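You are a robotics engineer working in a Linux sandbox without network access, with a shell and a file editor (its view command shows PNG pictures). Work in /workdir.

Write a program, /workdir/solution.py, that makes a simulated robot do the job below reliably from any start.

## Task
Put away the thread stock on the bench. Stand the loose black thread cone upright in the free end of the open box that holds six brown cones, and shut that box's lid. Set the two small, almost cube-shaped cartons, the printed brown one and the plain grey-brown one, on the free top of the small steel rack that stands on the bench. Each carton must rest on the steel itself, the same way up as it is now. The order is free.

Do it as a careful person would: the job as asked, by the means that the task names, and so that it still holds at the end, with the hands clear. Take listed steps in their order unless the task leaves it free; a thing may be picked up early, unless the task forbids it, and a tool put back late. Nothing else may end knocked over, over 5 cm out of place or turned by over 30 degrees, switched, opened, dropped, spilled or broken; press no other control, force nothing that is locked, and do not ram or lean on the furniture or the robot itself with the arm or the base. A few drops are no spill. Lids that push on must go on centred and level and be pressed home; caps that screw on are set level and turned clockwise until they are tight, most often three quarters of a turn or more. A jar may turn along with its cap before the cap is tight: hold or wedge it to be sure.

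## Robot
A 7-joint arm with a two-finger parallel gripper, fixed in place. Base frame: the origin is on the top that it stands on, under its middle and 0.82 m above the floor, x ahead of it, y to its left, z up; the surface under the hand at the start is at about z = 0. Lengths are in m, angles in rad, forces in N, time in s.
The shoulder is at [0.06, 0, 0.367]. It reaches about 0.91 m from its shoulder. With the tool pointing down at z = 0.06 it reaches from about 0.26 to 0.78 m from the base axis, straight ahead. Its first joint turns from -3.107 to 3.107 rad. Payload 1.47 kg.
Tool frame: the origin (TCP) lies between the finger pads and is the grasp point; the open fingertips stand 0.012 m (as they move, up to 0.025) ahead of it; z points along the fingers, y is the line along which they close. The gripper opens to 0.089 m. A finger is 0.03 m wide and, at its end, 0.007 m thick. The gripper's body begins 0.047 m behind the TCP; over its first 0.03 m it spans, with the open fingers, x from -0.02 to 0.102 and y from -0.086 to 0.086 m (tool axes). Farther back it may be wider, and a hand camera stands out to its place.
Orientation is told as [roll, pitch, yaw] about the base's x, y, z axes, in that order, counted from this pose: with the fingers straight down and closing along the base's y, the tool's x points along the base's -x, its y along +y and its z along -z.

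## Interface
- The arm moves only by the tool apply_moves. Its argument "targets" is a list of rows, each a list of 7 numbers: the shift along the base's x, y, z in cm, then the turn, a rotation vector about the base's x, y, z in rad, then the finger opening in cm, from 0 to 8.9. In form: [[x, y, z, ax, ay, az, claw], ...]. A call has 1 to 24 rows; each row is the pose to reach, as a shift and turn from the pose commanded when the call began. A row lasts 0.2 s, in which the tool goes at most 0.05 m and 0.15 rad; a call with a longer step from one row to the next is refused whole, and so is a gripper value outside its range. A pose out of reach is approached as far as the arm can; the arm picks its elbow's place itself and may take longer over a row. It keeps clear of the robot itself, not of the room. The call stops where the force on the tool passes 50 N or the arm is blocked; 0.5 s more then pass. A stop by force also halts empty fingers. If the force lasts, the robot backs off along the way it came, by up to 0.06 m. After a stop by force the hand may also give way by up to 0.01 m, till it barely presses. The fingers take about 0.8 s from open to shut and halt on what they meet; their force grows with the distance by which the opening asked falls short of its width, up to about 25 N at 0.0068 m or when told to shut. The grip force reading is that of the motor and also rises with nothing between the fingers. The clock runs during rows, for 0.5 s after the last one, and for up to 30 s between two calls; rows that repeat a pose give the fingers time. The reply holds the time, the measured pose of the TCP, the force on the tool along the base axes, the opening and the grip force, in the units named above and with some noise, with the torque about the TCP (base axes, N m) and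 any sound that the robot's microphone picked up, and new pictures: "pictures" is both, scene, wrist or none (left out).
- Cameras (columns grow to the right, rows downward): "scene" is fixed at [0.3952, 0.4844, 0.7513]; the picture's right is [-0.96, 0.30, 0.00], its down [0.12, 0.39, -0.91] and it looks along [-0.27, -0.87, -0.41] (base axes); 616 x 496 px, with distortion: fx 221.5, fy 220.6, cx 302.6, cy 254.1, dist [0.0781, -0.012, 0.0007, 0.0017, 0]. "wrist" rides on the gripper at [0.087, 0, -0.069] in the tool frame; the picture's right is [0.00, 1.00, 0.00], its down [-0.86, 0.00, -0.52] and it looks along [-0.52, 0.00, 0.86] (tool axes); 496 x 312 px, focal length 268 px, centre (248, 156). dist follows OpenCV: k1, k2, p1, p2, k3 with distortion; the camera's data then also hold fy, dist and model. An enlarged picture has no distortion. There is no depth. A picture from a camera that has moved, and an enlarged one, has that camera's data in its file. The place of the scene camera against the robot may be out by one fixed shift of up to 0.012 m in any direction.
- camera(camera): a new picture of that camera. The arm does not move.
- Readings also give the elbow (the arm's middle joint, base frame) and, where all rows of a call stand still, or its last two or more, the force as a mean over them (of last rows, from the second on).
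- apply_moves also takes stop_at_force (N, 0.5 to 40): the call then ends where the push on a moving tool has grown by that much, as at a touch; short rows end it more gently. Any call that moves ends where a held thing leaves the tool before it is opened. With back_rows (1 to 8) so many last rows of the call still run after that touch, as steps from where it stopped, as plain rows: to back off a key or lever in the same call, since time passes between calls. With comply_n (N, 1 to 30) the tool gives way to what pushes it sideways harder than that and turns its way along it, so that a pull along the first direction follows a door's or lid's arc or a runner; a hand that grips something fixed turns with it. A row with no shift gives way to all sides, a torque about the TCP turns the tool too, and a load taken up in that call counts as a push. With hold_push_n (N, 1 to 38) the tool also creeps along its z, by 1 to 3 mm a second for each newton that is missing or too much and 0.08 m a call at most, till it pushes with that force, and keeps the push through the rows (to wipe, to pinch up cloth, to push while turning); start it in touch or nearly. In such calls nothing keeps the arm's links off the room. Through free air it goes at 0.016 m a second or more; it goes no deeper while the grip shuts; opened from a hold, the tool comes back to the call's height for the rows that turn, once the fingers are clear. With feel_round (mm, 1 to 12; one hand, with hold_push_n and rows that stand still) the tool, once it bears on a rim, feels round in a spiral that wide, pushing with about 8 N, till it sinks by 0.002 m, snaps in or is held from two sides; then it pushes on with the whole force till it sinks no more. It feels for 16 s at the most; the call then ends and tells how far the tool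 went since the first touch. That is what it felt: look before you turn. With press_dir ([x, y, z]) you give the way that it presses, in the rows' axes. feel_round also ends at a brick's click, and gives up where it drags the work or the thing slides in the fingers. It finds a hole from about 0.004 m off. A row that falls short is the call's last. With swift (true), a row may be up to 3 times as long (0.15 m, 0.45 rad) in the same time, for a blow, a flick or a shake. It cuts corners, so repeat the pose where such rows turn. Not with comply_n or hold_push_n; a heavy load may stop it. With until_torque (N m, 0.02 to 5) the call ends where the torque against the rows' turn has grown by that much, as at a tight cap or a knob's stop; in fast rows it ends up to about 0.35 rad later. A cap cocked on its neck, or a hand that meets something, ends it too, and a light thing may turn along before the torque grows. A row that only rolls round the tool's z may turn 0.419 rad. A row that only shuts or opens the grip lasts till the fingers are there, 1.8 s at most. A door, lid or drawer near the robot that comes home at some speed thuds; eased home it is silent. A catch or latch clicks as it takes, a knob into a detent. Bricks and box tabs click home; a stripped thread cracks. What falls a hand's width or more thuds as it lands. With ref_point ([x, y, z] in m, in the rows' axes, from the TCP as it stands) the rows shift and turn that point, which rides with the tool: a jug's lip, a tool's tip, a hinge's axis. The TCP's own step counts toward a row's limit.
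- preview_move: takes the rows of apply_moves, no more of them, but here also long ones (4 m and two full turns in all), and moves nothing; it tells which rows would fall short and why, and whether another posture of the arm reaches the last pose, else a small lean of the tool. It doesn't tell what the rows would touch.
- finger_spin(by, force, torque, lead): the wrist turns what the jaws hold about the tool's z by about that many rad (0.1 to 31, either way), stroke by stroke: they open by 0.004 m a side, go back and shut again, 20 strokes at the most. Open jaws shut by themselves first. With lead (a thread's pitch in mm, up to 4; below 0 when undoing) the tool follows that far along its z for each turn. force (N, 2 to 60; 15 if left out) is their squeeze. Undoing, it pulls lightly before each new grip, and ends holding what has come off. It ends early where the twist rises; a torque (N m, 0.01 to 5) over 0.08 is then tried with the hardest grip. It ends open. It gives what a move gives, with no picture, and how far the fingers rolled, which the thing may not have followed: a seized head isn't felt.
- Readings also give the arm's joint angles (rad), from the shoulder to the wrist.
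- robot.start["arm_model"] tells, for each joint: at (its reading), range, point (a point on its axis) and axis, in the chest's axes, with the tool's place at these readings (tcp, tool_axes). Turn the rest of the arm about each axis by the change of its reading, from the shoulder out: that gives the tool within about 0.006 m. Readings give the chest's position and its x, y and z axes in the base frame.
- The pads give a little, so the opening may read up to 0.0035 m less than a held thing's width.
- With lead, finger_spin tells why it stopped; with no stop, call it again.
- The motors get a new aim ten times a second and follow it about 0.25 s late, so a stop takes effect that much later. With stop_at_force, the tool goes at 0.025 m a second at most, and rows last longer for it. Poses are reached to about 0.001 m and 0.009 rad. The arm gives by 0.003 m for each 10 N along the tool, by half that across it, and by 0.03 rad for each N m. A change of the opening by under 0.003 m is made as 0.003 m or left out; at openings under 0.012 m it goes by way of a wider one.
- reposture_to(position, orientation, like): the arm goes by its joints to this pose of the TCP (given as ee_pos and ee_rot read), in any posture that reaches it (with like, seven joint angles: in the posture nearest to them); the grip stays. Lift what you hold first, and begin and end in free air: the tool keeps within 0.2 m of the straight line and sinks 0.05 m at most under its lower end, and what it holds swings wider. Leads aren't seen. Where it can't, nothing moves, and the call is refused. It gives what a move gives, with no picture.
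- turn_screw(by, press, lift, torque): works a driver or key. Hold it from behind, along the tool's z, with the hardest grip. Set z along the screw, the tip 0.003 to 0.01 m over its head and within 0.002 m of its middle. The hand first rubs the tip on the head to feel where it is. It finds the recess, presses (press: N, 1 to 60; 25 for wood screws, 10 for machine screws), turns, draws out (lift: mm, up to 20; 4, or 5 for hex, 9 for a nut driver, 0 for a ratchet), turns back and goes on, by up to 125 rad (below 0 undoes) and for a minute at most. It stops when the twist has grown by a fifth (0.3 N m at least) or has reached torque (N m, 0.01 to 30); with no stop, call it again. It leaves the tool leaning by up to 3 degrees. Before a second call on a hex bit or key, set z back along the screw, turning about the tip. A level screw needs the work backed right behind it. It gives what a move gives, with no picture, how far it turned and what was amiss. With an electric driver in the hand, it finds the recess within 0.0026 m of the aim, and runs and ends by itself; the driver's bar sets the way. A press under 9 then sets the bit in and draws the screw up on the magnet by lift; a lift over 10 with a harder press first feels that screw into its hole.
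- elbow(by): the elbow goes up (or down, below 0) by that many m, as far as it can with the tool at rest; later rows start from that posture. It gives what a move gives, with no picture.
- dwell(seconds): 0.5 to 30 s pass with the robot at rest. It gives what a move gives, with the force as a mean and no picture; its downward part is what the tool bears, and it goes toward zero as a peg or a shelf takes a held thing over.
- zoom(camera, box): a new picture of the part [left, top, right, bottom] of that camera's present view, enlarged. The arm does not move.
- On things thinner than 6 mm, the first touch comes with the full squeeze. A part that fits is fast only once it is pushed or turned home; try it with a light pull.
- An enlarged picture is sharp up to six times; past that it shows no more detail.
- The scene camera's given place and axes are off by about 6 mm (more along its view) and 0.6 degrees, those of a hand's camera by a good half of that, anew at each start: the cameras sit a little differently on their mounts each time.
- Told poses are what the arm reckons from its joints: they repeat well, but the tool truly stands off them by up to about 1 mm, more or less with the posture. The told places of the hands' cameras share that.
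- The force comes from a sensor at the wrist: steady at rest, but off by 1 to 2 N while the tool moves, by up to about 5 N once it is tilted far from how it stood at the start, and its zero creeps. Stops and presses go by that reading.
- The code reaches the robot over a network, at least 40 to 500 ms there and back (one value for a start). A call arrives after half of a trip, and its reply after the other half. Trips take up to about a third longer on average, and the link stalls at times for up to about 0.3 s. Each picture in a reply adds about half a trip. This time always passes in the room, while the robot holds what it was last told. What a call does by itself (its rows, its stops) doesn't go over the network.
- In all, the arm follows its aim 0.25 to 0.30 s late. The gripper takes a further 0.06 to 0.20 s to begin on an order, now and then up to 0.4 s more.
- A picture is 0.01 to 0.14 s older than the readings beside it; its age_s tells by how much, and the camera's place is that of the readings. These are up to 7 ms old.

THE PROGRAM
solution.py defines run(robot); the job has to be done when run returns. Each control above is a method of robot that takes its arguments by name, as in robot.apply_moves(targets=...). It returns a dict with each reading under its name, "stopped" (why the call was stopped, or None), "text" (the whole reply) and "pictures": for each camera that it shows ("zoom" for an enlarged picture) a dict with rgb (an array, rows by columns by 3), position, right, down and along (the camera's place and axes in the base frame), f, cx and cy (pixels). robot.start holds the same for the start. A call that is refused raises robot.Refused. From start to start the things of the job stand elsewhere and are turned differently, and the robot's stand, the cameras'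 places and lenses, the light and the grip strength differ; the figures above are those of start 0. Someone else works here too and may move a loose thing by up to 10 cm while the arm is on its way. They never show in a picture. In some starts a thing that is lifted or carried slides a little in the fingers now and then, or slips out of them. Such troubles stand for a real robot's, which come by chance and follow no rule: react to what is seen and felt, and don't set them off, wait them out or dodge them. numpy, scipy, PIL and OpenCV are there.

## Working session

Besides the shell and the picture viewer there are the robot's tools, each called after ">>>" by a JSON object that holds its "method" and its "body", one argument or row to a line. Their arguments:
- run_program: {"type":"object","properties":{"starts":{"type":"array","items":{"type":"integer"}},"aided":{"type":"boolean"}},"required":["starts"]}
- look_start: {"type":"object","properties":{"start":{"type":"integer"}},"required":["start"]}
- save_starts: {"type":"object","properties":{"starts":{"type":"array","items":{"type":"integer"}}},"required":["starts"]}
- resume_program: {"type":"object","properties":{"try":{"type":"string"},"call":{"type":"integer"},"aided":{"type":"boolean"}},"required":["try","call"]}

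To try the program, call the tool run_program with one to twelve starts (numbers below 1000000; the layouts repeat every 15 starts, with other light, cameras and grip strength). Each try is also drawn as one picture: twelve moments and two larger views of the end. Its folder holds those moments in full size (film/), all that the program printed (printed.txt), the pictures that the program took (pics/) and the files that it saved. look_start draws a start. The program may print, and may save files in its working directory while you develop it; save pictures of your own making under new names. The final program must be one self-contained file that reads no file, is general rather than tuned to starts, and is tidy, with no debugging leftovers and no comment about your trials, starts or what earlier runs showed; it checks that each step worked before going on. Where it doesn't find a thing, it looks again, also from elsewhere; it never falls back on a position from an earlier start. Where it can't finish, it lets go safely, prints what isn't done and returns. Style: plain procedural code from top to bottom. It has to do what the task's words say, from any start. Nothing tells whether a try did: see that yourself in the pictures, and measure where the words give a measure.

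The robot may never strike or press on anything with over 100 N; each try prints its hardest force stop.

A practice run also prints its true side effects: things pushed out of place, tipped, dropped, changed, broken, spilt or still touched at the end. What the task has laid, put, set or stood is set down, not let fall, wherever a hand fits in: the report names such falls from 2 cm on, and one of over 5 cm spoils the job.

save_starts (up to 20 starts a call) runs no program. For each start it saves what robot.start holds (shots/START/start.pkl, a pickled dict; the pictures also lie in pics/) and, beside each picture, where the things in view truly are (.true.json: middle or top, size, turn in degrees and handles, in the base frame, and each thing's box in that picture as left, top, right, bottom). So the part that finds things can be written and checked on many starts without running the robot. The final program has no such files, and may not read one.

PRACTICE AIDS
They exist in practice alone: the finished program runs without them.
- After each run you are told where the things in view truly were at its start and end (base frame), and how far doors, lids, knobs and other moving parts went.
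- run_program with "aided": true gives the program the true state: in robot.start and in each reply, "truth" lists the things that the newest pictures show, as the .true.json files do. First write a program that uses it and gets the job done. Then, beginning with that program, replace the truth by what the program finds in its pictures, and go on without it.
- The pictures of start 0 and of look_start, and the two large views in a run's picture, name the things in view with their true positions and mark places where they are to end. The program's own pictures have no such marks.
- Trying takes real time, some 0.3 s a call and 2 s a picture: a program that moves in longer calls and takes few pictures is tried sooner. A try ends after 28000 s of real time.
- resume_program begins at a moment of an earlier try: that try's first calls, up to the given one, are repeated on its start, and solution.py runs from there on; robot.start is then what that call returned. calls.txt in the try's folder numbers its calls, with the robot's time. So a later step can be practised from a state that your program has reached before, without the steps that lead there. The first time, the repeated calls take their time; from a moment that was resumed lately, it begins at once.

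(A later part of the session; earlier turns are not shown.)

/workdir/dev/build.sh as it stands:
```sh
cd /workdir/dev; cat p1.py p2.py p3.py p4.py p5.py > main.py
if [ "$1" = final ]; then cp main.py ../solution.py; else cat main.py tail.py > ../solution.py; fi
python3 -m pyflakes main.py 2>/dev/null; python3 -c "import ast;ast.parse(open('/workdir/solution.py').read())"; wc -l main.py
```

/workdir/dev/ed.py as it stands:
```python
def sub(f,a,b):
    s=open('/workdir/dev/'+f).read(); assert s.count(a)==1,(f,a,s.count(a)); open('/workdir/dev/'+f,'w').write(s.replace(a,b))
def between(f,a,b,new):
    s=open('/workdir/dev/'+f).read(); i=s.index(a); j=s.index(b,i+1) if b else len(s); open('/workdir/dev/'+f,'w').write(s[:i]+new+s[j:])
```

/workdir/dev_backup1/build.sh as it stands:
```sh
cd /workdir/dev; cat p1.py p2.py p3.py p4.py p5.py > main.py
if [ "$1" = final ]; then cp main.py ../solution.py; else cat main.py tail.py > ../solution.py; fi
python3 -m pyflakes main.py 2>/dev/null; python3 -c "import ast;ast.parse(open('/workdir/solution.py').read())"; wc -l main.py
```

```bash
cd /workdir; cat dev/p4.py
```

```text
# ---------------------------------------------------------------- moving

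class Setback(Exception):
    """A step did not go as expected, so the bench has to be looked at anew."""


def bearing(point):
    return heading_of(point - SHOULDER)


def shifted(pose, shift):
    return pose[0] + shift, pose[1]


def backed(pose, distance):
    """The pose drawn back along the fingers."""
    return shifted(pose, -pose[1][:, 2] * distance)


def overreach(pose, spare=0.0):
    """By how much a pose puts the wrist too near to the shoulder or too far from it."""
    wrist = backed(pose, WRIST_BACK)[0] - SHOULDER
    along = wrist @ pose[1][:, 2]
    distance = np.hypot(along, np.sqrt(max(wrist @ wrist - along ** 2, 0.0)) - WRIST_OFFSET)
    return max(0.0, WRIST_RANGE[0] + spare - distance, distance - WRIST_RANGE[1] + spare)


def posture(pose):
    """The joint angles that give a pose with the elbow straight over the line to the wrist."""
    x, y, z = pose[1].T
    rolls = np.linspace(-np.pi, np.pi, 241)
    offsets = np.outer(np.cos(rolls), x) - np.outer(np.sin(rolls), y)
    wrists = pose[0] - WRIST_BACK * z - WRIST_OFFSET * offsets - SHOULDER
    bearings, distances = np.arctan2(wrists[:, 1], wrists[:, 0]), np.linalg.norm(wrists, axis=1)
    rise, sink = (np.arccos(np.clip((a ** 2 + distances ** 2 - b ** 2) / (2 * a * distances), -1, 1))
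                  for a, b in ((UPPER_ARM, FOREARM), (FOREARM, UPPER_ARM)))
    elevations = np.arcsin(wrists[:, 2] / distances)
    shoulders, slopes = np.pi / 2 - UPPER_ARM_SKEW - elevations - rise, elevations - sink - FOREARM_SKEW
    forearms = np.column_stack([np.cos(slopes) * np.cos(bearings), np.cos(slopes) * np.sin(bearings), np.sin(slopes)])
    hinges, lefts = np.cross(offsets, z), np.column_stack([-np.sin(bearings), np.cos(bearings), 0 * bearings])
    twists = np.arctan2((np.cross(lefts, hinges) * forearms).sum(1), (lefts * hinges).sum(1))
    bends = np.arctan2((forearms * offsets).sum(1), forearms @ z)
    k = np.argmin(abs((forearms * hinges).sum(1)) + 0.03 * abs(twists) + 0.1 * np.maximum(-bends, 0))
    return np.array([bearings[k], shoulders[k], 0.0, np.pi / 2 - shoulders[k] - slopes[k], twists[k], bends[k], rolls[k]])


def into_reach(pose):
    """The pose, moved toward the arm's axis or away from it as far as needed to be reached."""
    step = level(bearing(pose[0])) * (0.004 if apart(pose[0], SHOULDER) < 0.35 else -0.004)
    return next((moved for moved in (shifted(pose, step * k) for k in range(100)) if not overreach(moved)), pose)


def to_polar(pose, roll_near=0.0):
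    """Radius, bearing, height, tilt (two parts) and roll of a pose, as seen from the arm's axis."""
    local = turn(-UP * bearing(pose[0])) @ pose[1] @ FLIP
    side = np.cross(UP, local[:, 2])
    tilt = side * np.arctan2(np.linalg.norm(side), local[2, 2]) / max(np.linalg.norm(side), 1e-9)
    roll = roll_near + wrap(heading_of(turn(-tilt) @ local[:, 0]) - roll_near)
    return np.array([apart(pose[0], SHOULDER), bearing(pose[0]), pose[0][2], tilt[0], tilt[1], roll])


def from_polar(polar):
    radius, angle, z, tilt_x, tilt_y, roll = polar
    return (at_height(SHOULDER, z) + radius * level(angle),
            turn(UP * angle) @ turn([tilt_x, tilt_y, 0.0]) @ turn(UP * roll) @ FLIP)


def record(job, reply):
    job["reading"] = reply
    job["pose"] = np.array(reply["ee_pos"]), Rotation.from_euler("xyz", reply["ee_rot"]).as_matrix() @ ZERO_ORIENTATION
    return reply


def pose_gap(a, b):
    """How far two poses are apart; a turn counts as the way that it takes the camera."""
    return max(np.linalg.norm(a[0] - b[0]), 0.13 * np.linalg.norm(a[1] - b[1]))


def send(job, poses, **options):
    """One call that passes through these poses."""
    position, axes = job["pose"]
    rows = [[*((point - position) * 100), *Rotation.from_matrix(turned @ axes.T).as_rotvec(), job["opening"] * 100]
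            for point, turned in poses]
    return record(job, job["robot"].apply_moves(targets=np.array(rows).tolist(), **options))


def paced(path, speed):
    """The path cut into rows of 0.2 s, with a soft start and end."""
    points = np.array([point for point, _ in path])
    turns = Rotation.from_matrix([axes for _, axes in path])
    times = np.cumsum(np.append(0, 1e-6 + np.maximum(np.linalg.norm(np.diff(points, axis=0), axis=1) / speed,
                                                     (turns[1:] * turns[:-1].inv()).magnitude() / 0.6)))
    shares = np.concatenate([[0.35], np.ones(int(np.ceil(times[-1] / 0.2))), [0.35]])
    ticks = np.minimum(np.cumsum(shares) / shares.sum() * times[-1], times[-1])
    return list(zip(np.column_stack([np.interp(ticks, times, column) for column in points.T]),
                    Slerp(times, turns)(ticks).as_matrix()))


def swivel_toward(job, joints):
    """Take up the posture nearest to these joint angles while the hand stays where it is."""
    position, axes = job["pose"]
    orientation = Rotation.from_matrix(axes @ ZERO_ORIENTATION).as_euler("xyz")
    with suppress(job["robot"].Refused):
        record(job, job["robot"].reposture_to(position=position.tolist(), orientation=orientation.tolist(),
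                                              like=joints.clip(-3.0, 3.0).tolist()))
    check_grip(job)


def follow(job, path, speed, **options):
    """Go along a path, turning the elbow from the mast if it hinders; returns why the arm was stopped, or None."""
    poses, hitches = paced([job["pose"]] + path, speed), 0
    while poses:
        rows = poses[:22]
        stopped = send(job, rows, **options)["stopped"]
        check_grip(job)
        if not stopped and np.linalg.norm(job["pose"][0] - rows[-1][0]) < 0.005:
            poses = poses[len(rows):]
            continue
        hitches += 1
        if hitches > 3 or (stopped and "robot's body" not in stopped):
            return stopped or "the arm fell short"
        if stopped or hitches > 1:
            side = np.sign(wrap(bearing(MAST) - bearing(job["reading"]["elbow"])))
            swivel_toward(job, job["reading"]["joint angles"] + side * SWIVEL)
        reached = np.argmin([pose_gap(job["pose"], row) for row in rows])
        poses = paced([job["pose"]] + (poses[reached + 1:] or poses[-1:]), speed)
    return None


def move(job, path, speed, **options):
    """Go along a path that should be free."""
    stopped = follow(job, path, speed, **options)
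    if stopped:
        raise Setback(stopped)


def feel_down(job, z, force):
    """Go straight down to height z at most; returns whether something was met."""
    return bool(follow(job, [(at_height(job["pose"][0], z), job["pose"][1])], 0.015, stop_at_force=force))


def set_opening(job, opening):
    if abs(opening - job["opening"]) > 1e-4:
        job["opening"] = opening
        send(job, [job["pose"]] * 2)


def check_grip(job):
    """Notice when the thing in the hand is gone."""
    held, reading = job["held"], job["reading"]
    if held and (reading["grip_force"] < 3 or reading["grip_width"] < held["least width"]):
        job["held"], job["last seen"][held["name"]] = None, job["pose"][0]
        raise Setback(f"the {held['name']} is not between the fingers")


def easy_posture(job, goal):
    """The joint angles for the present pose with the elbow upright, or aside if it folds back beside the mast."""
    beside = any(apart(point, SHOULDER) < 0.3 and wrap(bearing(point) - bearing(MAST) + np.pi) < -0.5
                 for point, _ in (job["pose"], goal))
    return posture(job["pose"]) + beside * SWIVEL


def twist(job, goal):
    return abs(job["reading"]["joint angles"] - easy_posture(job, goal))[2]


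def untwist(job, goal):
    """Bring the elbow into its easy posture; rows let it wander toward the joints' ends."""
    before = np.inf
    while 0.2 < twist(job, goal) < before - 0.05:
        joints, before = np.array(job["reading"]["joint angles"]), twist(job, goal)
        change = easy_posture(job, goal) - joints
        swivel_toward(job, joints + change * min(1.0, 0.6 / abs(change).max()))


def legs_at(start, end, z):
    """The way between two polar poses that crosses over at height z: rise, draw in, swing, reach out, sink."""
    first, last = (np.where(np.arange(6) == 2, np.maximum(polar, z), polar) for polar in (start, end))
    swings = int(np.ceil(abs(end[1] - start[1]) / 0.6))
    stations = [first, last]
    if swings > 1:
        inner = [np.append(np.clip(polar[0], *SWING_RADII), polar[1:]) for polar in stations]
        stations = [first, *np.linspace(*inner, swings + 1), last]
    stations = [start, *stations, end]
    return [[into_reach(from_polar(polar)) for polar in np.linspace(a, b, 16)] for a, b in zip(stations, stations[1:])]


def route(job, goal):
    """The legs of the lowest way to a pose that leaves enough room, each with its clearance."""
    start, end = to_polar(job["pose"], -job["reading"]["joint angles"][6]), to_polar(goal, -posture(goal)[6])
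    fields = obstacles(job["scene"], job["held"] and job["held"]["name"])
    points = np.vstack([hand_points(job["opening"])] + ([job["held"]["points"]] if job["held"] else []))
    ways = []
    for z in np.arange(min(start[2], end[2], 0.59), 0.6, 0.02):
        legs = legs_at(start, end, z)
        lack = max(min(0.014, clearance(fields, points, shifted(pose, UP * 0.6))) - clearance(fields, points, pose)
                   for leg in legs[1:-1] for pose in leg)
        ways.append((lack, legs))
        if lack <= 0:
            break
    legs = min(ways, key=lambda way: way[0])[1]
    legs[-1].append(goal)
    return [(leg, min(clearance(fields, points, pose) for pose in leg)) for leg in legs]


def travel(job, goal):
    """Go to a pose round the arm's axis, by touch where room is short, in small steps while the arm twists or the hand tilts."""
    legs = route(job, goal)
    if any(room < 0 for _, room in legs[1:-1]):
        raise Setback("there is no clear way")
    for number, (leg, room) in enumerate(legs):
        crossing = 0 < number < len(legs) - 1
        while leg and pose_gap(job["pose"], leg[-1]) > 0.004:
            if crossing:
                untwist(job, leg[-1])
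            tilts = np.linalg.norm(leg[-1][1][:, 2] - job["pose"][1][:, 2]) > 0.5
            count = 4 if crossing and (tilts or twist(job, leg[-1]) > 0.2) else len(leg)
            if room < 0.01:
                move(job, leg[:count], 0.025, stop_at_force=8)
            else:
                move(job, leg[:count], 0.13 if job["held"] else 0.2)
            leg = leg[count:]
        if number == len(legs) - 2:
            untwist(job, goal)


def look(job):
    """A view from the hand camera, once the arm stands still."""
    picture = send(job, [job["pose"]], pictures="wrist")["pictures"]["wrist"]
    position, axes = job["pose"]
    hiding = [block_points(*block, 1.0) for block in finger_blocks(job["reading"]["grip_width"])]
    hiding += [job["held"]["points"]] if job["held"] else []
    return make_view(picture, job["mount"], [position + points @ axes.T for points in hiding])
```

```bash
cd /workdir; cat dev/p5.py
```

```text
# ---------------------------------------------------------------- surveying

def look_from(job, poses):
    """Views from those of these poses that the hand can take up in free air."""
    fields, views = obstacles(job["scene"]), []
    set_opening(job, 0.0)
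    for pose in map(into_reach, poses):
        if clearance(fields, hand_points(0.0), pose) >= 0.02:
            travel(job, pose)
            views.append(look(job))
    if len(views) < 3:
        raise Setback("there is no room to look from")
    return views


def sweep(job, low, high):
    """Views down on the bench along two arcs between these bearings, from other places each time."""
    low, high = np.clip([low, high], *BEARING_RANGE)
    angles = np.linspace(low, high, int(np.ceil((high - low) / 0.3)) + 1 + job["surveys"] // 3)
    places = [(SWING_RADII[1], angle, -np.pi / 2) for angle in angles] + [(0.28, angle, np.pi / 2) for angle in angles[::-1]]
    z = 0.565 - 0.015 * job["surveys"]
    return look_from(job, [(at_height(SHOULDER, z) + radius * level(angle), hand_axes(angle + roll, -0.4))
                           for radius, angle, roll in places])


def look_round(job, point, variant=0):
    """Views of one place from six sides; each variant has viewpoints of its own."""
    inner = np.clip(apart(point, SHOULDER) - 0.15, 0.3, 0.52)
    z = 0.5 + max(point[2] - 0.1, 0.0) / 2 + 0.02 * (variant % 2)
    poses = []
    for outward, side in ((0.0, -1), (0.0, 0), (0.0, 1), (0.1, 1), (0.1, 0), (0.1, -1)):
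        angle = np.clip(bearing(point), *BEARING_RANGE) + side * (0.12 - 0.02 * (variant % 3)) / (inner + outward)
        camera = at_height(SHOULDER, z) + (inner + outward) * level(angle)
        aim = turn(level(angle - np.pi / 2) * 0.5 * np.arctan2((point - camera) @ level(angle), z - point[2]))
        axes = aim @ hand_axes(angle + np.copysign(np.pi / 2, bearing(point)), 0.1 - CAMERA_TILT)
        poses.append((camera - axes @ CAMERA, axes))
    return look_from(job, poses)


def find_things(job, views, heights, names):
    """Note where the views show these things; None for those that they do not show."""
    scene = job["scene"]
    scene.update(dict.fromkeys(names))
    for name in names:
        if name == "rack":
            scene[name] = find_rack(views, heights)
        elif name == "box":
            scene[name] = find_box(views)
        elif name == CONE:
            scene[name] = find_cone(views, scene)
            if scene[name] is None and name in job["last seen"]:
                scene[name] = find_lying_cone(views, scene, job["last seen"][name], 0.2, 0.65)
        else:
            scene[name] = find_carton(views, heights, scene, name)
        if scene[name]:
            job["last seen"][name] = scene[name]["top"]
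            if name == CONE:
                scene["other cones"] += find_other_cones(views, scene)


def survey(job):
    """Look over the bench about the hand, on later calls all of it, and map it with the things not yet found."""
    scene, here = job["scene"], bearing(job["pose"][0])
    missing = [name for name in THINGS if scene[name] is None]
    job["surveys"] += 1
    low, high = (here - 1.25, here + 1.25) if job["surveys"] == 1 else BEARING_RANGE
    views = sweep(job, low, high)
    job["mount"] = calibrate(views, job["mount"])
    find_things(job, views, measure_heights(views), [name for name in missing if name in ("rack", "box")])
    if scene["rack"] and not low + 0.5 < bearing(scene["rack"]["top"]) < high - 0.5:
        views += sweep(job, *(bearing(scene["rack"]["top"]) + np.array([-0.6, 0.6])))
    if scene["box"] and ("box" in missing or CONE in missing):
        views += look_round(job, scene["box"]["top"], job["surveys"] - 1)
    heights = measure_heights(views)
    scene["bench"], scene["bare spots"] = bench_colour(views, heights), bare_spots(heights)
    find_things(job, views, heights, missing)
    scene["clutter"] = clutter_heights(scene, heights)


def look_again(job, names, variant):
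    """Find these things anew about the places where they were last."""
    names = [name for name in names if name in job["last seen"]]
    views = [view for name in names for view in look_round(job, job["last seen"][name], variant)]
    if views:
        find_things(job, views, measure_heights(views), names)


def locate(job, names):
    """Make sure that the places of these things are known."""
    for _ in range(2):
        if job["surveys"] < SURVEYS and not all(job["scene"][name] for name in names):
            survey(job)
    for name in names:
        if job["scene"][name] is None:
            raise Setback(f"the {name} was not found")


def confirm_outline(view, thing, outlines):
    """The thing's top as a close view shows it, if it still stands where it was found."""
    here = find_rectangle([view], thing["top"], outlines, 0.008, thing["angle"], 0.1)
    anywhere = fit_rectangle([view], thing["top"], np.radians(np.arange(0, 180, 3)), outlines, 0.1, 0.0015)
    if here["score"] < max(0.25, anywhere["score"] - 0.05):
        raise Setback("it does not stand where it should")
    return here


def confirm_tube(view, top, reach):
    """The top of the cone's tube as a close view shows it, if it stands within reach of this place."""
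    tubes = [point for point, _ in find_tubes([view], make_grid(top, reach + 0.025, 0.0005), top[2], True)
             if apart(point, top) < reach]
    if not tubes:
        raise Setback(f"the {CONE} does not stand where it should")
    return tubes[0]


def confirm_cone(job, view):
    """The cone's top as a close view shows it, if it still stands or lies where it was found."""
    cone = job["scene"][CONE]
    if not is_lying(cone):
        return confirm_tube(view, cone["top"], 0.012)
    seen = find_lying_cone([view], job["scene"], cone["top"], 0.02, 0.4)
    if seen is None or abs(np.sin(seen["angle"] - cone["angle"])) > 0.25:
        raise Setback(f"the {CONE} does not lie where it should")
    across = level(cone["angle"] + np.pi / 2)
    return cone["top"] + across * ((seen["top"] - cone["top"]) @ across)


# ---------------------------------------------------------------- choosing hand poses

def rating(job, fields, points, poses):
    """How well these poses suit: their clearance, less what they ask of the arm; under HOPELESS if they will not do."""
    twist, bend, roll = posture(poses[0])[4:]
    strain = max(6 * overreach(pose) + 0.2 * overreach(pose, 0.025) for pose in poses)
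    strain += 0.001 * abs(roll) + 0.02 * max(0.0, abs(roll) - EASY_ROLL) + 0.02 * max(0.0, abs(twist) - 1.6)
    strain += 0.05 * np.hypot(*poses[0][1][:2, 2]) * max(0.0, 0.4 - bend)
    strain += 0.02 * sum(np.linalg.norm(poses[0][0] - point) < 0.015 and np.linalg.norm(poses[0][1] - axes) < 0.3
                         for point, axes in job["failed poses"])
    room = min(clearance(fields, points, pose) for pose in poses) if strain < 0.2 else -1.0
    return (min(room, 0.016) if room >= 0 else -0.06) + 0.1 * room - strain


def with_ways(pose):
    """A grasp, with the way to it along the fingers and the way straight up from it."""
    return [backed(pose, d) for d in np.linspace(0, 0.15, 7)] + [shifted(pose, UP * d) for d in (0.04, 0.08, 0.13)]


def best_of(job, fields, points, options):
    """(rating, pose) of the best of these (pose, handicap)."""
    return max(((rating(job, fields, points, with_ways(pose)) - handicap, pose) for pose, handicap in options),
               key=lambda option: option[0])


def in_hand(pose, points):
    return (points - pose[0]) @ pose[1]


def carton_points(carton, size, depth):
    """Points on a block of this size from a carton's top down to this depth."""
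    points = block_points((-size[0] / 2, -size[1] / 2, -depth), (size[0] / 2, size[1] / 2, 0.0), 0.012)
    return carton["top"] + points @ turn(UP * carton["angle"]).T


def cone_points(cone):
    """Points on the black cone as it stands or lies."""
    points = np.array([radius * level(angle) + UP * (z - CONE_HEIGHT / 2) for angle in np.arange(12) * np.pi / 6
                       for z, radius in ((0.0, CONE_RADIUS), (0.035, 0.019), (0.072, 0.016), (CONE_HEIGHT, TUBE_RADIUS))])
    if is_lying(cone):
        return at_height(cone["top"], LYING_HEIGHT) + points @ turn(level(cone["angle"] + np.pi / 2) * LYING_TILT).T
    return cone["top"] + points - UP * CONE_HEIGHT / 2


def is_lying(cone):
    return "angle" in cone


def lean_of(pose):
    return np.arcsin(-pose[1][2, 0])


def cone_grip_point(top):
    return top - UP * (CONE_HEIGHT - CONE_GRASP_HEIGHT)


def plan_cone_grasp(job, fields, lean):
    point = cone_grip_point(job["scene"][CONE]["top"])
    return best_of(job, fields, hand_points(CONE_OPENING),
                   [((point, hand_axes(heading, lean)), 0.0) for heading in np.radians(np.arange(0, 360, 15))])


def plan_cone_place(job, fields, lean):
    box = job["scene"]["box"]
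    middle = at_height(box["top"], BOX_FLOOR + CONE_GRASP_HEIGHT) + box["free_way"] * np.mean(box["free_span"])
    return best_of(job, fields, hand_points(CONE_OPENING),
                   [((middle + box["front"] * shift, hand_axes(heading_of(box["front"]) + angle, lean)),
                     0.1 * abs(shift) + 0.0005 * abs(angle))
                    for shift in (0.0, 0.007, 0.014) for angle in np.radians(np.arange(-180, 180, 15))])


def plan_cone(job):
    """(rating, grasp) that suits both the cone's place and the box; the hand keeps its lean between them."""
    fields = obstacles(job["scene"], CONE)
    plans = []
    for lean in np.arange(-0.5, 0.51, 0.1):
        (taking, grasp), (putting, _) = plan_cone_grasp(job, fields, lean), plan_cone_place(job, fields, lean)
        plans.append((min(taking, putting) + 0.2 * (taking + putting) - 0.004 * abs(lean), grasp))
    return max(plans, key=lambda plan: plan[0])


def plan_cone_rescue(job):
    """(rating, grasp, lean to set it down with) for a cone that lies or is too far off to go straight into the box."""
    cone, fields = job["scene"][CONE], obstacles(job["scene"], CONE)
    if not is_lying(cone):
        return max(((*plan_cone_grasp(job, fields, lean), lean) for lean in np.arange(-0.8, 0.61, 0.1)), key=lambda plan: plan[0])
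    plans, axis = [], level(cone["angle"])
    fingers = np.vstack([hand_points(CONE_WIDTH), hand_points(LYING_OPENING)])
    for side, lean, cant in product((1, -1), np.arange(-1.05, 0.66, 0.1), (0.0, -0.15, 0.15, -0.25, 0.25, -0.35, 0.35)):
        axes, up = turn(axis * cant) @ hand_axes(heading_of(side * axis), lean), turn(axis * cant) @ UP
        above = (0.0045 - (fingers @ axes[2]).min() - LYING_HEIGHT) / up[2]
        grasp = at_height(cone["top"], LYING_HEIGHT) + up * above, axes
        score = rating(job, fields, hand_points(LYING_OPENING), with_ways(grasp)) - 0.02 * abs(cant) - 0.004 * abs(lean)
        upright = lean - side * LYING_TILT
        release = np.clip(upright, -1.0, 0.6)
        if above < 0.023:
            rights = abs(upright - release) < 0.15
            plans.append((score + 0.03 * rights, grasp, release if rights else lean))
    return max(plans, key=lambda plan: plan[0])


def plan_cone_parking(job, lean):
    """A pose with this lean that sets the held cone on a wide bare part of the bench, handy for the next grasp."""
    scene, points = job["scene"], job["held"]["own points"]
    fields, hand = obstacles(scene, CONE), hand_points(LYING_OPENING)
    z = -(points @ hand_axes(0.0, lean)[2]).min()
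    spots = sorted(((0.3 * apart(spot, scene["box"]["top"]) - room, spot) for spot, room in scene["bare spots"]
                    if 0.4 < apart(spot, SHOULDER) < 0.62 and BEARING_RANGE[0] < bearing(spot) < BEARING_RANGE[1]),
                   key=lambda spot: spot[0])
    if not spots:
        raise Setback("there is no bare spot on the bench")
    options = []
    for (crowding, spot), heading in product(spots[:16], np.radians(np.arange(0, 360, 20))):
        axis, handicap = hand_axes(heading, lean) @ (points[3::4] - points[::4]).mean(0), 0.02 * crowding
        if axis[2] < CONE_HEIGHT / 2:
            handicap -= rating(job, fields, hand, with_ways((at_height(spot, 0.04), hand_axes(heading_of(axis), 0.55))))
        options.append(((at_height(spot, z), hand_axes(heading, lean)), handicap))
    around = block_points((-0.05, -0.05, 0.03 - z), (0.05, 0.05, 0.05 - z), 0.02) @ hand_axes(0.0, lean)
    return best_of(job, fields, np.vstack([hand, around]), options)[1]


def carton_opening(name):
    return min(OPEN, CARTONS[name]["size"][1] + 0.013)


def way_in(grasp, sidestep):
    """The stations on the way to a grasp; a sidestep leads in under the rack's edge."""
    outside = shifted(grasp, sidestep)
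    return [backed(outside, 0.15), backed(outside, 0.075)] + [backed(grasp, 0.07)] * bool(sidestep.any()) + [grasp]


def way_out(grasp, sidestep=0.0, retreat=0.0):
    """The stations on the way up from a grasp; a retreat takes the load out from under the rack's edge."""
    return [shifted(grasp, shift) for shift in (UP * 0.02, UP * 0.02 + sidestep, UP * 0.12 + sidestep + retreat)]


def between(stations):
    """The stations of a way that keeps its orientation, with poses in between."""
    return [(point, a[1]) for a, b in zip(stations, stations[1:])
            for point in np.linspace(a[0], b[0], 2 + int(np.linalg.norm(b[0] - a[0]) / 0.025))]


def plan_retreat(rack, fields, points):
    """The least shift after which these points rise past the rack's edge."""
    shifts = [way * distance for distance in np.arange(0.0, 0.08, 0.01) for way in (rack["front"], rack["open_way"])]
    return max(shifts, key=lambda shift: min(0.01, *(clearance(fields, points, (shift + UP * z, np.eye(3)))
                                                     for z in np.arange(0.12, 0.33, 0.04))))


def plan_carton(job, name):
    """(rating, grasp, sidestep, retreat) across the carton's narrow way."""
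    kind, carton, rack = CARTONS[name], job["scene"][name], job["scene"]["rack"]
    fields, hand = obstacles(job["scene"], name), hand_points(carton_opening(name))
    point, core = carton["top"] + UP * (TOP_SAG - CARTON_GRASP_DEPTH), carton_points(carton, np.array(kind["size"]) - 0.02, 0.05)
    plans = []
    for sidestep in (rack["front"] * distance for distance in (0.0, 0.04, 0.08)):
        retreat = plan_retreat(rack, fields, carton_points(carton, kind["size"], 0.05) + sidestep)
        for heading, lean, shift in product((carton["angle"], carton["angle"] + np.pi), np.arange(-0.5, 0.51, 0.1),
                                            (0.0, -0.01, 0.01, -0.02, 0.02)):
            grasp = point + level(heading) * shift, hand_axes(heading, lean)
            way = [grasp] + way_out(grasp, sidestep, retreat)
            way.append(shifted(way[-1], UP * max(0.0, rack["top"][2] + 0.05 - way[-1][0][2])))
            score = min(rating(job, fields, hand, between(way_in(grasp, sidestep)[::-1])),
                        rating(job, fields, np.vstack([hand, in_hand(grasp, core)]), between(way)))
            plans.append((score - 0.012 * abs(lean) - 0.4 * abs(shift) - 0.1 * np.linalg.norm(sidestep), grasp, sidestep, retreat))
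        if max(plan[0] for plan in plans) > 0.005:
            break
    return max(plans, key=lambda plan: plan[0])


def plan_carton_place(job, name):
    """(pose, carton's top) for the held carton on the rack: at the back if that is free, else in front."""
    kind, rack, grasp = CARTONS[name], job["scene"]["rack"], job["held"]["grasp"]
    carton = job["scene"][name]
    points = np.vstack([hand_points(carton_opening(name)), in_hand(grasp, carton_points(carton, kind["size"], 0.05))])
    offset = (grasp[0] - carton["top"]) @ grasp[1]
    tops = [rack["top"] + rack["front"] * slot + rack["open_way"] * 0.008 + UP * (kind["height"] - TOP_SAG) for slot in RACK_SLOTS]
    turns = [hand_axes(heading_of(side * rack["open_way"]), lean_of(grasp)) for side in (1, -1)]
    _, place = best_of(job, obstacles(job["scene"], name), points,
                       [((top + axes @ offset, axes), 0.025 * number) for number, top in enumerate(tops) for axes in turns])
    return place, place[0] - place[1] @ offset


def plan_lid_sweep(job):
    """The path on which the shut fingertips swing the lid over, from behind it to the box's rim."""
    box = job["scene"]["box"]
    fields = obstacles(job["scene"] | {"box": None})
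    angles = np.linspace(min(box["lid"] + 0.45, 2.35), 0.2, 16)
    tips = [on_lid(box, angle + 0.1, 0.085) - box["front"] * 0.012 * np.sin(angle) for angle in angles]
    tips = [tips[0] - box["front"] * 0.02] + tips[1:-1] + [on_lid(box, 0.0, 0.085) + UP * 0.028]
    paths = []
    for shift in (0.0, -0.04, 0.04, -0.08, 0.08):
        for lean in np.arange(-0.4, 0.41, 0.1):
            for side in (1, -1):
                axes = turn(level(bearing(box["top"]) + np.pi / 2) * lean) @ hand_axes(heading_of(side * box["front"]))
                path = [backed((tip + box["free_way"] * shift, axes), fingertip_reach(0.0)) for tip in tips]
                path = [shifted(path[0], UP * 0.08)] + path
                score = rating(job, fields, hand_points(0.0), path[:2] + path[5::4] + [shifted(path[-1], -UP * 0.03)])
                paths.append((score - 0.05 * abs(shift) - 0.02 * abs(lean) + 0.002 * side, path))
    return max(paths, key=lambda path: path[0])[1]


# ---------------------------------------------------------------- the job

def reach_to(job, station, grasp):
    """Go on toward a grasp, stopping at the first touch, and remember the way back."""
    job["way back"].insert(0, job["pose"])
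    try:
        move(job, [station], 0.025, stop_at_force=4)
    except Setback:
        job["failed poses"].append(grasp)
        raise


def take_up(job, name, width, squeeze, points, way):
    """Close on a thing of this width and shape, check that it is held and lift it along this way."""
    grasp, opening = job["pose"], job["opening"]
    set_opening(job, width - squeeze)
    job["held"] = {"name": name, "least width": width - 0.012, "opening": opening, "grasp": grasp, "way": way,
                   "own points": in_hand(grasp, points), "points": in_hand(grasp, np.vstack([points, points - UP * SLIDE]))}
    check_grip(job)
    move(job, way, 0.08)
    job["way back"] = []


def let_go(job):
    """Open the fingers as wide as they came and rise from the thing."""
    held, job["held"] = job["held"], None
    job["last seen"][held["name"]] = job["pose"][0]
    set_opening(job, held["opening"])
    move(job, [shifted(job["pose"], UP * 0.07)], 0.05)


def set_down(job, place):
    """Lower what is held by touch until it stands at this pose, and let go."""
    touched = feel_down(job, place[0][2] - 0.018, 3)
    if not touched or job["pose"][0][2] > place[0][2] + SLIDE + 0.005:
        job["failed poses"].append(place)
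        raise Setback(f"the {job['held']['name']} did not come to rest at the expected height")
    let_go(job)


def confirm_box(job, view):
    """Check the box's place in a close view; returns by how much it had to be corrected."""
    box = job["scene"]["box"]
    shift = confirm_outline(view, box, box_outlines())["top"] - box["top"]
    box["top"] = box["top"] + shift
    return shift


def take_cone(job, grasp):
    cone = job["scene"][CONE]
    set_opening(job, LYING_OPENING if is_lying(cone) else CONE_OPENING)
    travel(job, backed(grasp, 0.15))
    for distance in (0.07, 0.0):
        top = confirm_cone(job, look(job))
        grasp, cone["top"] = shifted(grasp, top - cone["top"]), top
        reach_to(job, backed(grasp, distance), grasp)
    take_up(job, CONE, CONE_WIDTH, 0.018, cone_points(cone), way_out(job["pose"]))


def rescue_cone(job):
    """Bring the cone to a bare part of the bench, upright if the grasp allows it, and find it there."""
    score, grasp, lean = plan_cone_rescue(job)
    if score < HOPELESS:
        raise Setback(f"no grasp reaches the {CONE}")
    take_cone(job, grasp)
    place = plan_cone_parking(job, lean)
    travel(job, shifted(place, UP * (SLIDE + 0.04)))
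    set_down(job, place)
    look_again(job, (CONE,), 0)
    locate(job, (CONE,))


def stow_cone(job):
    """Stand the black cone in the free end of the box."""
    scene = job["scene"]
    locate(job, ("box", CONE))
    for _ in range(3):
        score, grasp = (-1.0, None) if is_lying(scene[CONE]) else plan_cone(job)
        if score > HOPELESS / 2:
            break
        if in_free_end(scene["box"], scene[CONE]["top"]) and not is_lying(scene[CONE]):
            return
        rescue_cone(job)
    else:
        raise Setback(f"no grasp takes the {CONE} into the box")
    take_cone(job, grasp)

    _, place = plan_cone_place(job, obstacles(scene, CONE), lean_of(grasp))
    travel(job, shifted(place, UP * 0.15))
    place = shifted(place, confirm_box(job, look(job)))
    move(job, [shifted(place, UP * 0.135)], 0.08)
    set_down(job, place)
    move(job, [shifted(place, UP * 0.11), backed(shifted(place, UP * 0.05), 0.1)], 0.08)
    view = look(job)
    confirm_box(job, view)
    scene[CONE]["top"] = confirm_tube(view, at_height(place[0], BOX_FLOOR + CONE_HEIGHT), 0.02)


def shut_lid(job):
    """Swing the lid over and press it home."""
    box = job["scene"]["box"]
    path = plan_lid_sweep(job)
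    set_opening(job, 0.0)
    travel(job, path[0])
    move(job, path[1:2], 0.025, stop_at_force=4)
    move(job, path[2:], 0.05)
    tip_drop = -(hand_points(0.0) @ path[-1][1].T)[:, 2].min()
    for force in (15, 25, 38):
        touched = feel_down(job, BOX_RIM + tip_drop - 0.02, force)
        if job["pose"][0][2] - tip_drop < BOX_RIM + 0.004:
            break
    move(job, [shifted(job["pose"], UP * 0.05), backed(shifted(job["pose"], UP * 0.05), 0.08)], 0.08)
    views = [look(job)]
    move(job, [shifted(job["pose"], box["free_way"] * 0.06)], 0.1)
    views.append(look(job))
    z, _ = surface_height(views, on_lid(box, 0.0, 0.09), box["angle"], (0.22, 0.02), 0.015)
    if not touched or z > BOX_RIM + 0.006:
        raise Setback("the lid is not down")
    box["lid"] = 0.0


def rests_on_rack(scene, name):
    carton, rack = scene[name], scene["rack"]
    return (abs(carton["top"][2] - CARTONS[name]["height"] - rack["top"][2]) < 0.01
            and all(within(rack, RACK_FREE_SIZE, corner) for corner in corners(carton["top"], carton["angle"], CARTONS[name]["size"])))


def shelve_carton(job, name):
    """Set a carton on the rack's free top."""
    locate(job, ("rack", name))
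    kind, carton = CARTONS[name], job["scene"][name]
    score, grasp, sidestep, retreat = plan_carton(job, name)
    if score < HOPELESS and rests_on_rack(job["scene"], name):
        return
    set_opening(job, carton_opening(name))
    travel(job, way_in(grasp, sidestep)[0])
    for station in range(1, len(way_in(grasp, sidestep))):
        seen = confirm_outline(look(job), carton, kind["outlines"])
        twist = turn(UP * (seen["angle"] - carton["angle"]))
        grasp = seen["top"] + twist @ (grasp[0] - carton["top"]), twist @ grasp[1]
        carton.update(seen)
        reach_to(job, way_in(grasp, sidestep)[station], grasp)
    take_up(job, name, kind["size"][1], 0.005, carton_points(carton, kind["size"], kind["height"]),
            way_out(job["pose"], sidestep, retreat))

    place, top = plan_carton_place(job, name)
    travel(job, shifted(place, UP * (SLIDE + 0.03)))
    set_down(job, place)
    move(job, [backed(shifted(place, UP * 0.04), 0.08)], 0.08)
    carton.update(top=top, angle=heading_of(place[1][:, 0]))
    carton.update(confirm_outline(look(job), carton, kind["outlines"]))


def clear_hand(job):
    """After a setback: draw back, and return what is held to where it stood."""
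    way, job["way back"] = job["way back"], []
    follow(job, way or [into_reach(shifted(job["pose"], UP * 0.1))], 0.025, stop_at_force=15)
    if job["held"]:
        _, low, high = job["held"]["way"]
        travel(job, high)
        follow(job, [low, shifted(low, -UP * 0.032)], 0.015, stop_at_force=3)
        let_go(job)


def recover(job, name, attempt):
    """Get ready to try a step anew; a box whose lid hides the cones keeps its known place."""
    clear_hand(job)
    box = job["scene"]["box"]
    look_again(job, {CONE: ("box", CONE), LID: ("box",)}.get(name, (name,)), attempt)
    if name == LID and (job["scene"]["box"] is None or apart(job["scene"]["box"]["top"], box["top"]) > 0.15):
        job["scene"]["box"], job["last seen"]["box"] = box, box["top"]


def persist(job, name, step, *arguments):
    """Carry out a step, anew after each setback; returns whether it got done."""
    troubles = Setback, job["robot"].Refused
    for attempt in range(TRIES):
        try:
            if attempt:
                recover(job, name, attempt)
            step(job, *arguments)
            return True
        except troubles as trouble:
            print(f"{name}: {trouble}")
    with suppress(*troubles):
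        clear_hand(job)
    with suppress(*troubles):
        if job["held"]:
            feel_down(job, 0.03, 3)
            let_go(job)
    return False


def easier_first(job):
    """The cartons' names; taking the one with more room first makes room for the other."""
    scene = job["scene"]
    return sorted(CARTONS, key=lambda name: -plan_carton(job, name)[0] if scene[name] and scene["rack"] else 2.0)


def run(robot):
    scene = dict.fromkeys(THINGS) | {"other cones": [], "bare spots": [], "clutter": np.zeros(ROOM["shape"], np.float32)}
    job = {"robot": robot, "scene": scene, "opening": OPEN, "mount": np.zeros(6), "held": None,
           "surveys": 0, "last seen": {}, "way back": [], "failed poses": []}
    record(job, robot.start)

    done = {CONE: persist(job, CONE, stow_cone)}
    done[LID] = done[CONE] and persist(job, LID, shut_lid)
    for name in easier_first(job):
        done[name] = persist(job, name, shelve_carton, name)

    with suppress(Setback, robot.Refused):
        follow(job, [into_reach(shifted(job["pose"], UP * 0.05))], 0.1)
    left = [name for name in done if not done[name]]
    print("Not done: " + ", ".join(left) if left else "The job is done.")
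```

```bash
cd /workdir; cat dev/p1.py; cat dev/tail.py
```

```text
"""Put away the thread stock: the black cone into its box, the lid shut, two cartons onto the rack.

The hand camera surveys the bench from many places.  Its pictures are laid over one another on
level planes, where only what truly lies at that height comes out sharp.  This gives a height map
and the places of the things.  Grasps and paths are chosen by their clearance in that map, and each
step is checked by touch and by a new look.
"""
from contextlib import suppress
from itertools import product

import cv2
import numpy as np
from scipy import ndimage
from scipy.optimize import least_squares
from scipy.spatial.transform import Rotation, Slerp

# The robot (m).
SHOULDER = np.array([0.06, 0.0, 0.367])
WRIST_BACK, WRIST_OFFSET = 0.247, 0.076       # from the TCP to the wrist: along the tool, across it
UPPER_ARM, FOREARM = 0.298, 0.351             # from the shoulder to the elbow, and on to the wrist
UPPER_ARM_SKEW, FOREARM_SKEW = 0.177, 0.222   # rad, between these lines and the links' axes
WRIST_RANGE = (0.14, 0.64)                    # comfortable distances from the shoulder to the wrist
PLATE_TOP, PLATE_SIZE = np.array([0.002, 0.043, 0.1]), (0.276, 0.348)   # the plate that carries the arm
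MAST = np.array([-0.09, 0.17, 0.0])           # on that plate
CAMERA, CAMERA_TILT = np.array([0.087, 0.0, -0.069]), 0.54              # on the hand, tool frame
OPEN = 0.089
SWING_RADII = (0.32, 0.42)                    # wide swings keep within these distances from the arm's axis
SWIVEL = np.array([-0.35, 0, 0.35, 0, 0, 0, 0])     # rad, a change of the joints that turns the elbow aside
EASY_ROLL = 2.6                               # rad, of the last joint
BEARING_RANGE = (-2.1, 1.5)                   # rad, for looking; farther left the arm nears the mast

# The things (m).
CONE, LID = "black cone", "lid"
CONE_HEIGHT, CONE_RADIUS = 0.083, 0.0225
CONE_GRASP_HEIGHT, CONE_WIDTH = 0.068, 0.038
CONE_OPENING, LYING_OPENING = 0.053, 0.058
LYING_HEIGHT, LYING_TILT = 0.019, 1.675       # its middle and its axis (rad from upright) when it has fallen over
TUBE_RADIUS = 0.0076
BOX_SIZE, BOX_WALL, BOX_RIM, BOX_FLOOR = (0.26, 0.106), 0.004, 0.097, 0.003
BROWN_CONE_TOP, OTHER_CONE_TOP = 0.093, 0.107
LID_LENGTH = 0.105
RACK_FREE_SIZE, RACK_SHEET, RACK_LEG = (0.285, 0.194), 0.025, 0.024
RACK_SLOTS = (-0.038, 0.084)                  # the cartons' places, from the middle toward the front
CARTON_GRASP_DEPTH = 0.025
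SLIDE = 0.04                                  # a held thing may hang this much lower than it was taken
TOP_SAG = 0.004                               # a carton's top edges lie this much under its middle
CARTONS = {
    "printed brown carton": {"size": (0.11, 0.075), "height": 0.1, "outlines": ((0.109, 0.072), (0.096, 0.052)),
                             "redness": (-0.2, 0.4)},
    "plain grey carton": {"size": (0.11, 0.08), "height": 0.085, "outlines": ((0.106, 0.078),),
                          "redness": (-0.42, 0.0)},
}
THINGS = ("rack", "box", CONE, *CARTONS)

MARGINS = (0.03, 0.02, 0.014, 0.01, 0.006, 0.004, 0.002, 0.0)
ROOM = {"map": np.array([[0.002, 0.0, -1.0], [0.0, 0.002, -1.0]]), "shape": (1001, 1001), "cell": 0.002}
HOPELESS = -0.04                              # poses rated lower collide or are out of reach
TRIES, SURVEYS = 8, 4
UP = np.array([0.0, 0.0, 1.0])
FLIP = np.diag([1.0, -1.0, -1.0])
ZERO_ORIENTATION = np.diag([-1.0, 1.0, -1.0])


# ---------------------------------------------------------------- geometry

def wrap(angle):
    return (angle + np.pi) % (2 * np.pi) - np.pi


def turn(vector):
    return Rotation.from_rotvec(vector).as_matrix()


def level(angle):
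    """The level unit vector with this heading."""
    return np.array([np.cos(angle), np.sin(angle), 0.0])


def heading_of(vector):
    return np.arctan2(vector[1], vector[0])


def at_height(point, z):
    return np.array([point[0], point[1], z])


def apart(a, b):
    """The distance between two points, seen from above."""
    return np.hypot(a[0] - b[0], a[1] - b[1])


def corners(middle, angle, size):
    along, across = level(angle) * size[0] / 2, level(angle + np.pi / 2) * size[1] / 2
    return np.array([middle + i * along + j * across for i, j in ((-1, -1), (1, -1), (1, 1), (-1, 1))])


def within(thing, size, point):
    """Whether a point lies over a rectangle of this size about the thing's top."""
    return bool((abs(turn(-UP * thing["angle"]) @ (point - thing["top"]))[:2] < np.array(size) / 2).all())


def hand_axes(heading, lean=0.0):
    """Tool axes with the camera toward the heading and the hand leaning that way by lean."""
    return turn(UP * heading) @ turn([0.0, lean, 0.0]) @ FLIP


def fingertip_reach(opening):
    return 0.025 - 0.013 * (opening / OPEN) ** 3


def finger_blocks(opening):
    """The fingers and their links as blocks (low corner, high corner) in the tool frame."""
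    tip, half = fingertip_reach(opening), opening / 2
    parts = ((0.016, 0.007, 0.0, 0.04), (0.012, 0.014, 0.01, 0.04), (0.016, 0.02, 0.036, 0.06),
             (0.009, 0.034, 0.053, 0.08), (0.009, 0.051 - 0.008 * (opening / OPEN) ** 3, 0.066, 0.1))
    return [((-wide, min(side * half, side * (half + thick)), tip - far),
             (wide, max(side * half, side * (half + thick)), tip - near))
            for side in (-1, 1) for wide, thick, near, far in parts]


def block_points(low, high, step):
    """Points on the faces of a block."""
    ticks = [np.linspace(a, b, int(np.ceil((b - a) / step)) + 1) for a, b in zip(low, high)]
    points = np.stack(np.meshgrid(*ticks), -1).reshape(-1, 3)
    return points[(np.isclose(points, low) | np.isclose(points, high)).any(1)]


def hand_points(opening):
    """Points on the outside of the hand, its camera and the wrist, in the tool frame."""
    body = (((-0.024, -0.05, -0.09), (0.024, 0.05, -0.053)), ((-0.038, -0.048, -0.16), (0.038, 0.048, -0.085)),
            ((-0.057, -0.018, -0.127), (-0.03, 0.018, -0.085)), ((0.03, -0.005, -0.13), (0.075, 0.005, -0.085)),
            ((0.07, -0.018, -0.11), (0.11, 0.018, -0.06)), ((-0.05, -0.055, -0.3), (0.05, 0.055, -0.15)))
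    return np.vstack([block_points(*block, 0.008) for block in finger_blocks(opening)]
                     + [block_points(*block, 0.014) for block in body])


# ---------------------------------------------------------------- pictures

def set_mount(view, mount):
    """Correct a view's told camera place by the mount's error (shift, turn; camera axes)."""
    view["axes"] = turn(mount[3:]) @ view["told_axes"]
    view["place"] = view["told_place"] + view["told_axes"].T @ mount[:3]


def project(view, points):
    rays = (points - view["place"]) @ view["axes"].T @ view["lens"].T
    return rays[..., :2] / np.maximum(rays[..., 2:], 1e-3)


def make_view(picture, mount, hiding):
    """A picture as log brightness and two colour channels, with the parts hidden by the hand masked."""
    log = np.log(picture["rgb"].astype(np.float32) + 12)
    mix = np.float32([[1 / 3, 1, -1], [1 / 3, 0, 2], [1 / 3, -1, -1]])
    view = {"colour": log @ mix, "told_place": np.array(picture["position"], float),
            "told_axes": Rotation.from_matrix([picture[k] for k in ("right", "down", "along")]).as_matrix(),
            "lens": np.array([[picture["f"], 0, picture["cx"] - 0.5], [0, picture["f"], picture["cy"] - 0.5], [0, 0, 1]])}
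    set_mount(view, mount)
    free = np.ones(log.shape[:2], np.uint8)
    for points in hiding:
        cv2.fillConvexPoly(free, cv2.convexHull(project(view, points).clip(-2000, 2000).astype(np.int32)), 0)
    depth = cv2.distanceTransform(np.pad(free, 1), cv2.DIST_L2, 3)[1:-1, 1:-1]
    view["weight"] = np.clip((depth - 3) / 14, 0, 1) ** 2
    return view


def make_grid(middle, half_size, cell, angle=0.0):
    """A level raster; "map" takes (column, row, 1) to (x, y)."""
    shape = tuple(2 * int(np.ceil(half / cell)) + 1 for half in np.broadcast_to(half_size, 2))
    steps = turn(UP * angle)[:2, :2] * cell
    origin = np.asarray(middle)[:2] - steps @ (np.array(shape) - 1) / 2
    return {"map": np.column_stack([steps, origin]), "shape": shape, "cell": cell}


def grid_point(grid, column, row, z):
    return np.append(grid["map"] @ [column, row, 1], z)


def grid_cells(grid, points):
    return (np.asarray(points)[..., :2] - grid["map"][:, 2]) @ np.linalg.inv(grid["map"][:, :2]).T


def homography(view, grid, z):
    rays = np.vstack([grid["map"], [0, 0, z]]) - np.outer(view["place"], [0, 0, 1])
    return view["lens"] @ view["axes"] @ rays


def lay_flat(view, image, grid, z):
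    """The view's image as it would lie on the level plane at height z."""
    return cv2.warpPerspective(image, homography(view, grid, z), grid["shape"],
                               flags=cv2.INTER_LINEAR | cv2.WARP_INVERSE_MAP)


def overlay(views, grid, z):
    """The mean of the views on a level plane, and how many of them saw each cell."""
    total = sum(lay_flat(view, np.dstack([view["colour"] * view["weight"][..., None], view["weight"]]), grid, z)
                for view in views)
    return total[..., :3] / (total[..., 3:] + 1e-6), total[..., 3]


def blur(image, sigma):
    return cv2.GaussianBlur(image, (0, 0), sigma)


def texture(view):
    """The view's fine detail at an even contrast, and as a fourth channel where it is valid."""
    if "texture" not in view:
        valid = (view["weight"] > 0.1).astype(np.float32)[..., None]
        detail = blur(view["colour"], 1.0)
        detail = (detail - blur(detail * valid, 4) / (blur(valid, 4)[..., None] + 1e-3)) * valid
        detail /= np.sqrt(blur((detail ** 2).sum(2), 3) + 0.012 ** 2)[..., None]
        view["texture"] = np.dstack([detail, valid])
    return view["texture"]


def agreement(views, grid, z, window):
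    """How well the views agree about each cell if it lies at height z (1 is perfect)."""
    total = np.zeros(grid["shape"][::-1] + (4,), np.float32)
    squares = np.zeros_like(total)
    for view in views:
        layer = lay_flat(view, texture(view), grid, z)
        cv2.accumulate(layer, total)
        cv2.accumulateSquare(layer, squares)
    channels = np.float32([1, 1, 1, 0])
    own = squares @ channels
    shared = (total * total) @ channels - own
    return cv2.blur(shared, window) / (cv2.blur(own * np.maximum(total[..., 3] - 1, 0), window) + 0.15 * len(views))


def bench_matches(views, grid):
    """Patches of the bench top found in two views: (view, view, pixels, pixels) for each pair."""
    flats = [np.clip(lay_flat(view, texture(view)[..., 0].copy(), grid, 0) * 50 + 128, 0, 255).astype(np.uint8)
             for view in views]
    masks = [cv2.erode(np.uint8(lay_flat(view, view["weight"], grid, 0) > 0.1), np.ones((25, 25))) for view in views]
    matches = []
    for i in range(len(views)):
        for j in range(i):
            shared = masks[i] & masks[j]
            here = cv2.goodFeaturesToTrack(flats[i], 100, 0.02, 12, mask=shared, blockSize=9) if shared.sum() > 15000 else None
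            if here is None:
                continue
            there, found, _ = cv2.calcOpticalFlowPyrLK(flats[i], flats[j], here, None, winSize=(25, 25), maxLevel=1)
            good = [k for k in np.flatnonzero(found[:, 0] & (np.linalg.norm(here - there, axis=2)[:, 0] < 10))
                    if cv2.matchTemplate(cv2.getRectSubPix(flats[i], (25, 25), tuple(here[k, 0])),
                                         cv2.getRectSubPix(flats[j], (25, 25), tuple(there[k, 0])),
                                         cv2.TM_CCOEFF_NORMED)[0, 0] > 0.7]
            if good:
                matches.append((views[i], views[j],
                                cv2.perspectiveTransform(here[good].astype(float), homography(views[i], grid, 0))[:, 0],
                                cv2.perspectiveTransform(there[good].astype(float), homography(views[j], grid, 0))[:, 0]))
    return matches


def on_bench(view, pixels):
    rays = np.column_stack([pixels, np.ones(len(pixels))]) @ np.linalg.inv(view["lens"]).T @ view["axes"]
    return view["place"][:2] - rays[:, :2] * view["place"][2] / rays[:, 2:]


def covered_grid(views, cell):
    """A raster over what the views show within the arm's reach."""
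    places = np.array([view["place"][:2] for view in views])
    low = np.maximum(places.min(0) - 0.45, SHOULDER[:2] - 0.9)
    high = np.minimum(places.max(0) + 0.45, SHOULDER[:2] + 0.9)
    return make_grid((low + high) / 2, (high - low) / 2, cell)


def calibrate(views, mount):
    """The error of the camera's mount that makes the views agree about the bench top."""
    matches = bench_matches(views, covered_grid(views, 0.002))

    def misfit(guess):
        for view in views:
            set_mount(view, guess)
        gaps = [(on_bench(a, here) - on_bench(b, there)).ravel() / 0.001 for a, b, here, there in matches]
        return np.concatenate(gaps + [guess / np.repeat([0.005, 0.007], 3)])

    mount = least_squares(misfit, mount, loss="cauchy", f_scale=0.7, x_scale=0.003).x
    misfit(mount)
    return mount


def measure_heights(views):
    """A height map of the bench, with the views' agreement as its trust."""
    grid = covered_grid(views, 0.004)
    height = np.zeros(grid["shape"][::-1], np.float32)
    trust = np.zeros_like(height)
    for z in np.arange(0.0, 0.4, 0.005):
        score = agreement(views, grid, z, (5, 5))
        height[score > trust] = z
        trust = np.maximum(trust, score)
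    return {"grid": grid, "height": height, "trust": trust}


# ---- dev logging
import sys, time, pickle
_run, _record = run, record
np.set_printoptions(precision=4, suppress=True, linewidth=220)
_last = {}
def record(job, reply):
    _record(job, reply)
    _last["n"] = _last.get("n", -1) + 1
    st = (reply.get("stopped") or "")[:110]
    print(f"  [{_last['n']}] t={reply['t']} pos={reply['ee_pos']} rot={reply['ee_rot']} F={reply['force']} w={reply['grip_width']} g={reply['grip_force']} J={reply['joint angles']} {reply.get('heard') or ''} {st}")
    for t in reply.get("truth", []):
        if t["name"] in ("Sitarvik thread box", "grey thread box") or (t["name"] == "thread cone" and abs(t["size"][2] - 0.083) < 0.002) or (t["name"] == "lid" and abs(t["pivot"][2] - 0.098) < 0.01 and t["now"] > 0.5):
            key = (t.get("pivot") or t["centre"], t.get("yaw"), t.get("tilt"), t.get("now"))
            old = _last.get(t["name"])
            if old is None or np.linalg.norm(np.subtract(old[0], key[0])) > 0.002 or old[2] != key[2] or old[3] != key[3]:
                print("      TRUTH", t["name"], key)
                _last[t["name"]] = key
        elif t["name"] != "lid" and "centre" in t:
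            seen = _last.setdefault("all" + t["name"], [])
            d = min([np.linalg.norm(np.subtract(p, t["centre"])) for p in seen] + [1])
            if d > 0.0025:
                if d < 0.03: print("BUMPED", t["name"], t["centre"], round(d, 4))
                seen.append(t["centre"])
    return reply
def _logged(name, show):
    f = globals()[name]
    def g(*a, **k):
        t0 = time.process_time()
        try:
            r = f(*a, **k)
        except Setback as e:
            print(f"> {name} SETBACK {e}"); raise
        print(f"> {name} ({time.process_time() - t0:.1f}s)", show(r, *a)); sys.stdout.flush()
        return r
    globals()[name] = g
def _pose(p): return f"{p[0]} head={np.degrees(heading_of(p[1][:, 0])):.0f} lean={lean_of(p):.2f} J={posture(p)[4:].round(2)}"
_logged("find_things", lambda r, job, views, h, names: (len(views), job["mount"], {k: job["scene"][k] for k in list(names) + ["other cones"]}))
_logged("route", lambda r, job, goal: (round(max(p[0][2] for l, _ in r for p in l), 3), [m for _, m in r]))
_logged("confirm_tube", lambda r, v, top, reach: (r, r - top))
_logged("find_lying_cone", lambda r, *a: r)
_logged("confirm_outline", lambda r, v, th, o: (r, r["top"] - th["top"]))
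_logged("plan_cone", lambda r, job: (round(r[0], 4), _pose(r[1])))
_logged("plan_carton", lambda r, job, name: (name, round(r[0], 4), _pose(r[1]), r[2], r[3]))
_logged("plan_cone_rescue", lambda r, job: (r[0], _pose(r[1]), r[2]))
_logged("plan_cone_parking", lambda r, job, lean: _pose(r))
_logged("plan_lid_sweep", lambda r, job: (_pose(r[1]), r[-1][0]))
_logged("surface_height", lambda r, *a: r)
_logged("set_down", lambda r, job, place, *a: _pose(place))
def run(robot):
    out = sys.stdout
    sys.stdout = open("log.txt", "w")
    try:
        _run(robot)
    finally:
        sys.stdout.flush(); sys.stdout = out
        print("".join(l[:200] for l in open("log.txt") if l[0] not in " >")[-900:])
```

```bash
cd /workdir; grep -rhoE "\([a-z ]*robot's body[a-z ]*\)|[a-z]+ on the robot's body" runs/*/log.txt | sort | uniq -c; cd dev; python3 - <<'E'
from ed import *
sub('p4.py', '''(stopped and "robot's body" not in stopped)''', '''(stopped and "on the robot's body" not in stopped)''')
E
sh build.sh
```

```text
      8 (arm near the robot's body)
      9 (forearm on the robot's body)
1416 main.py
```

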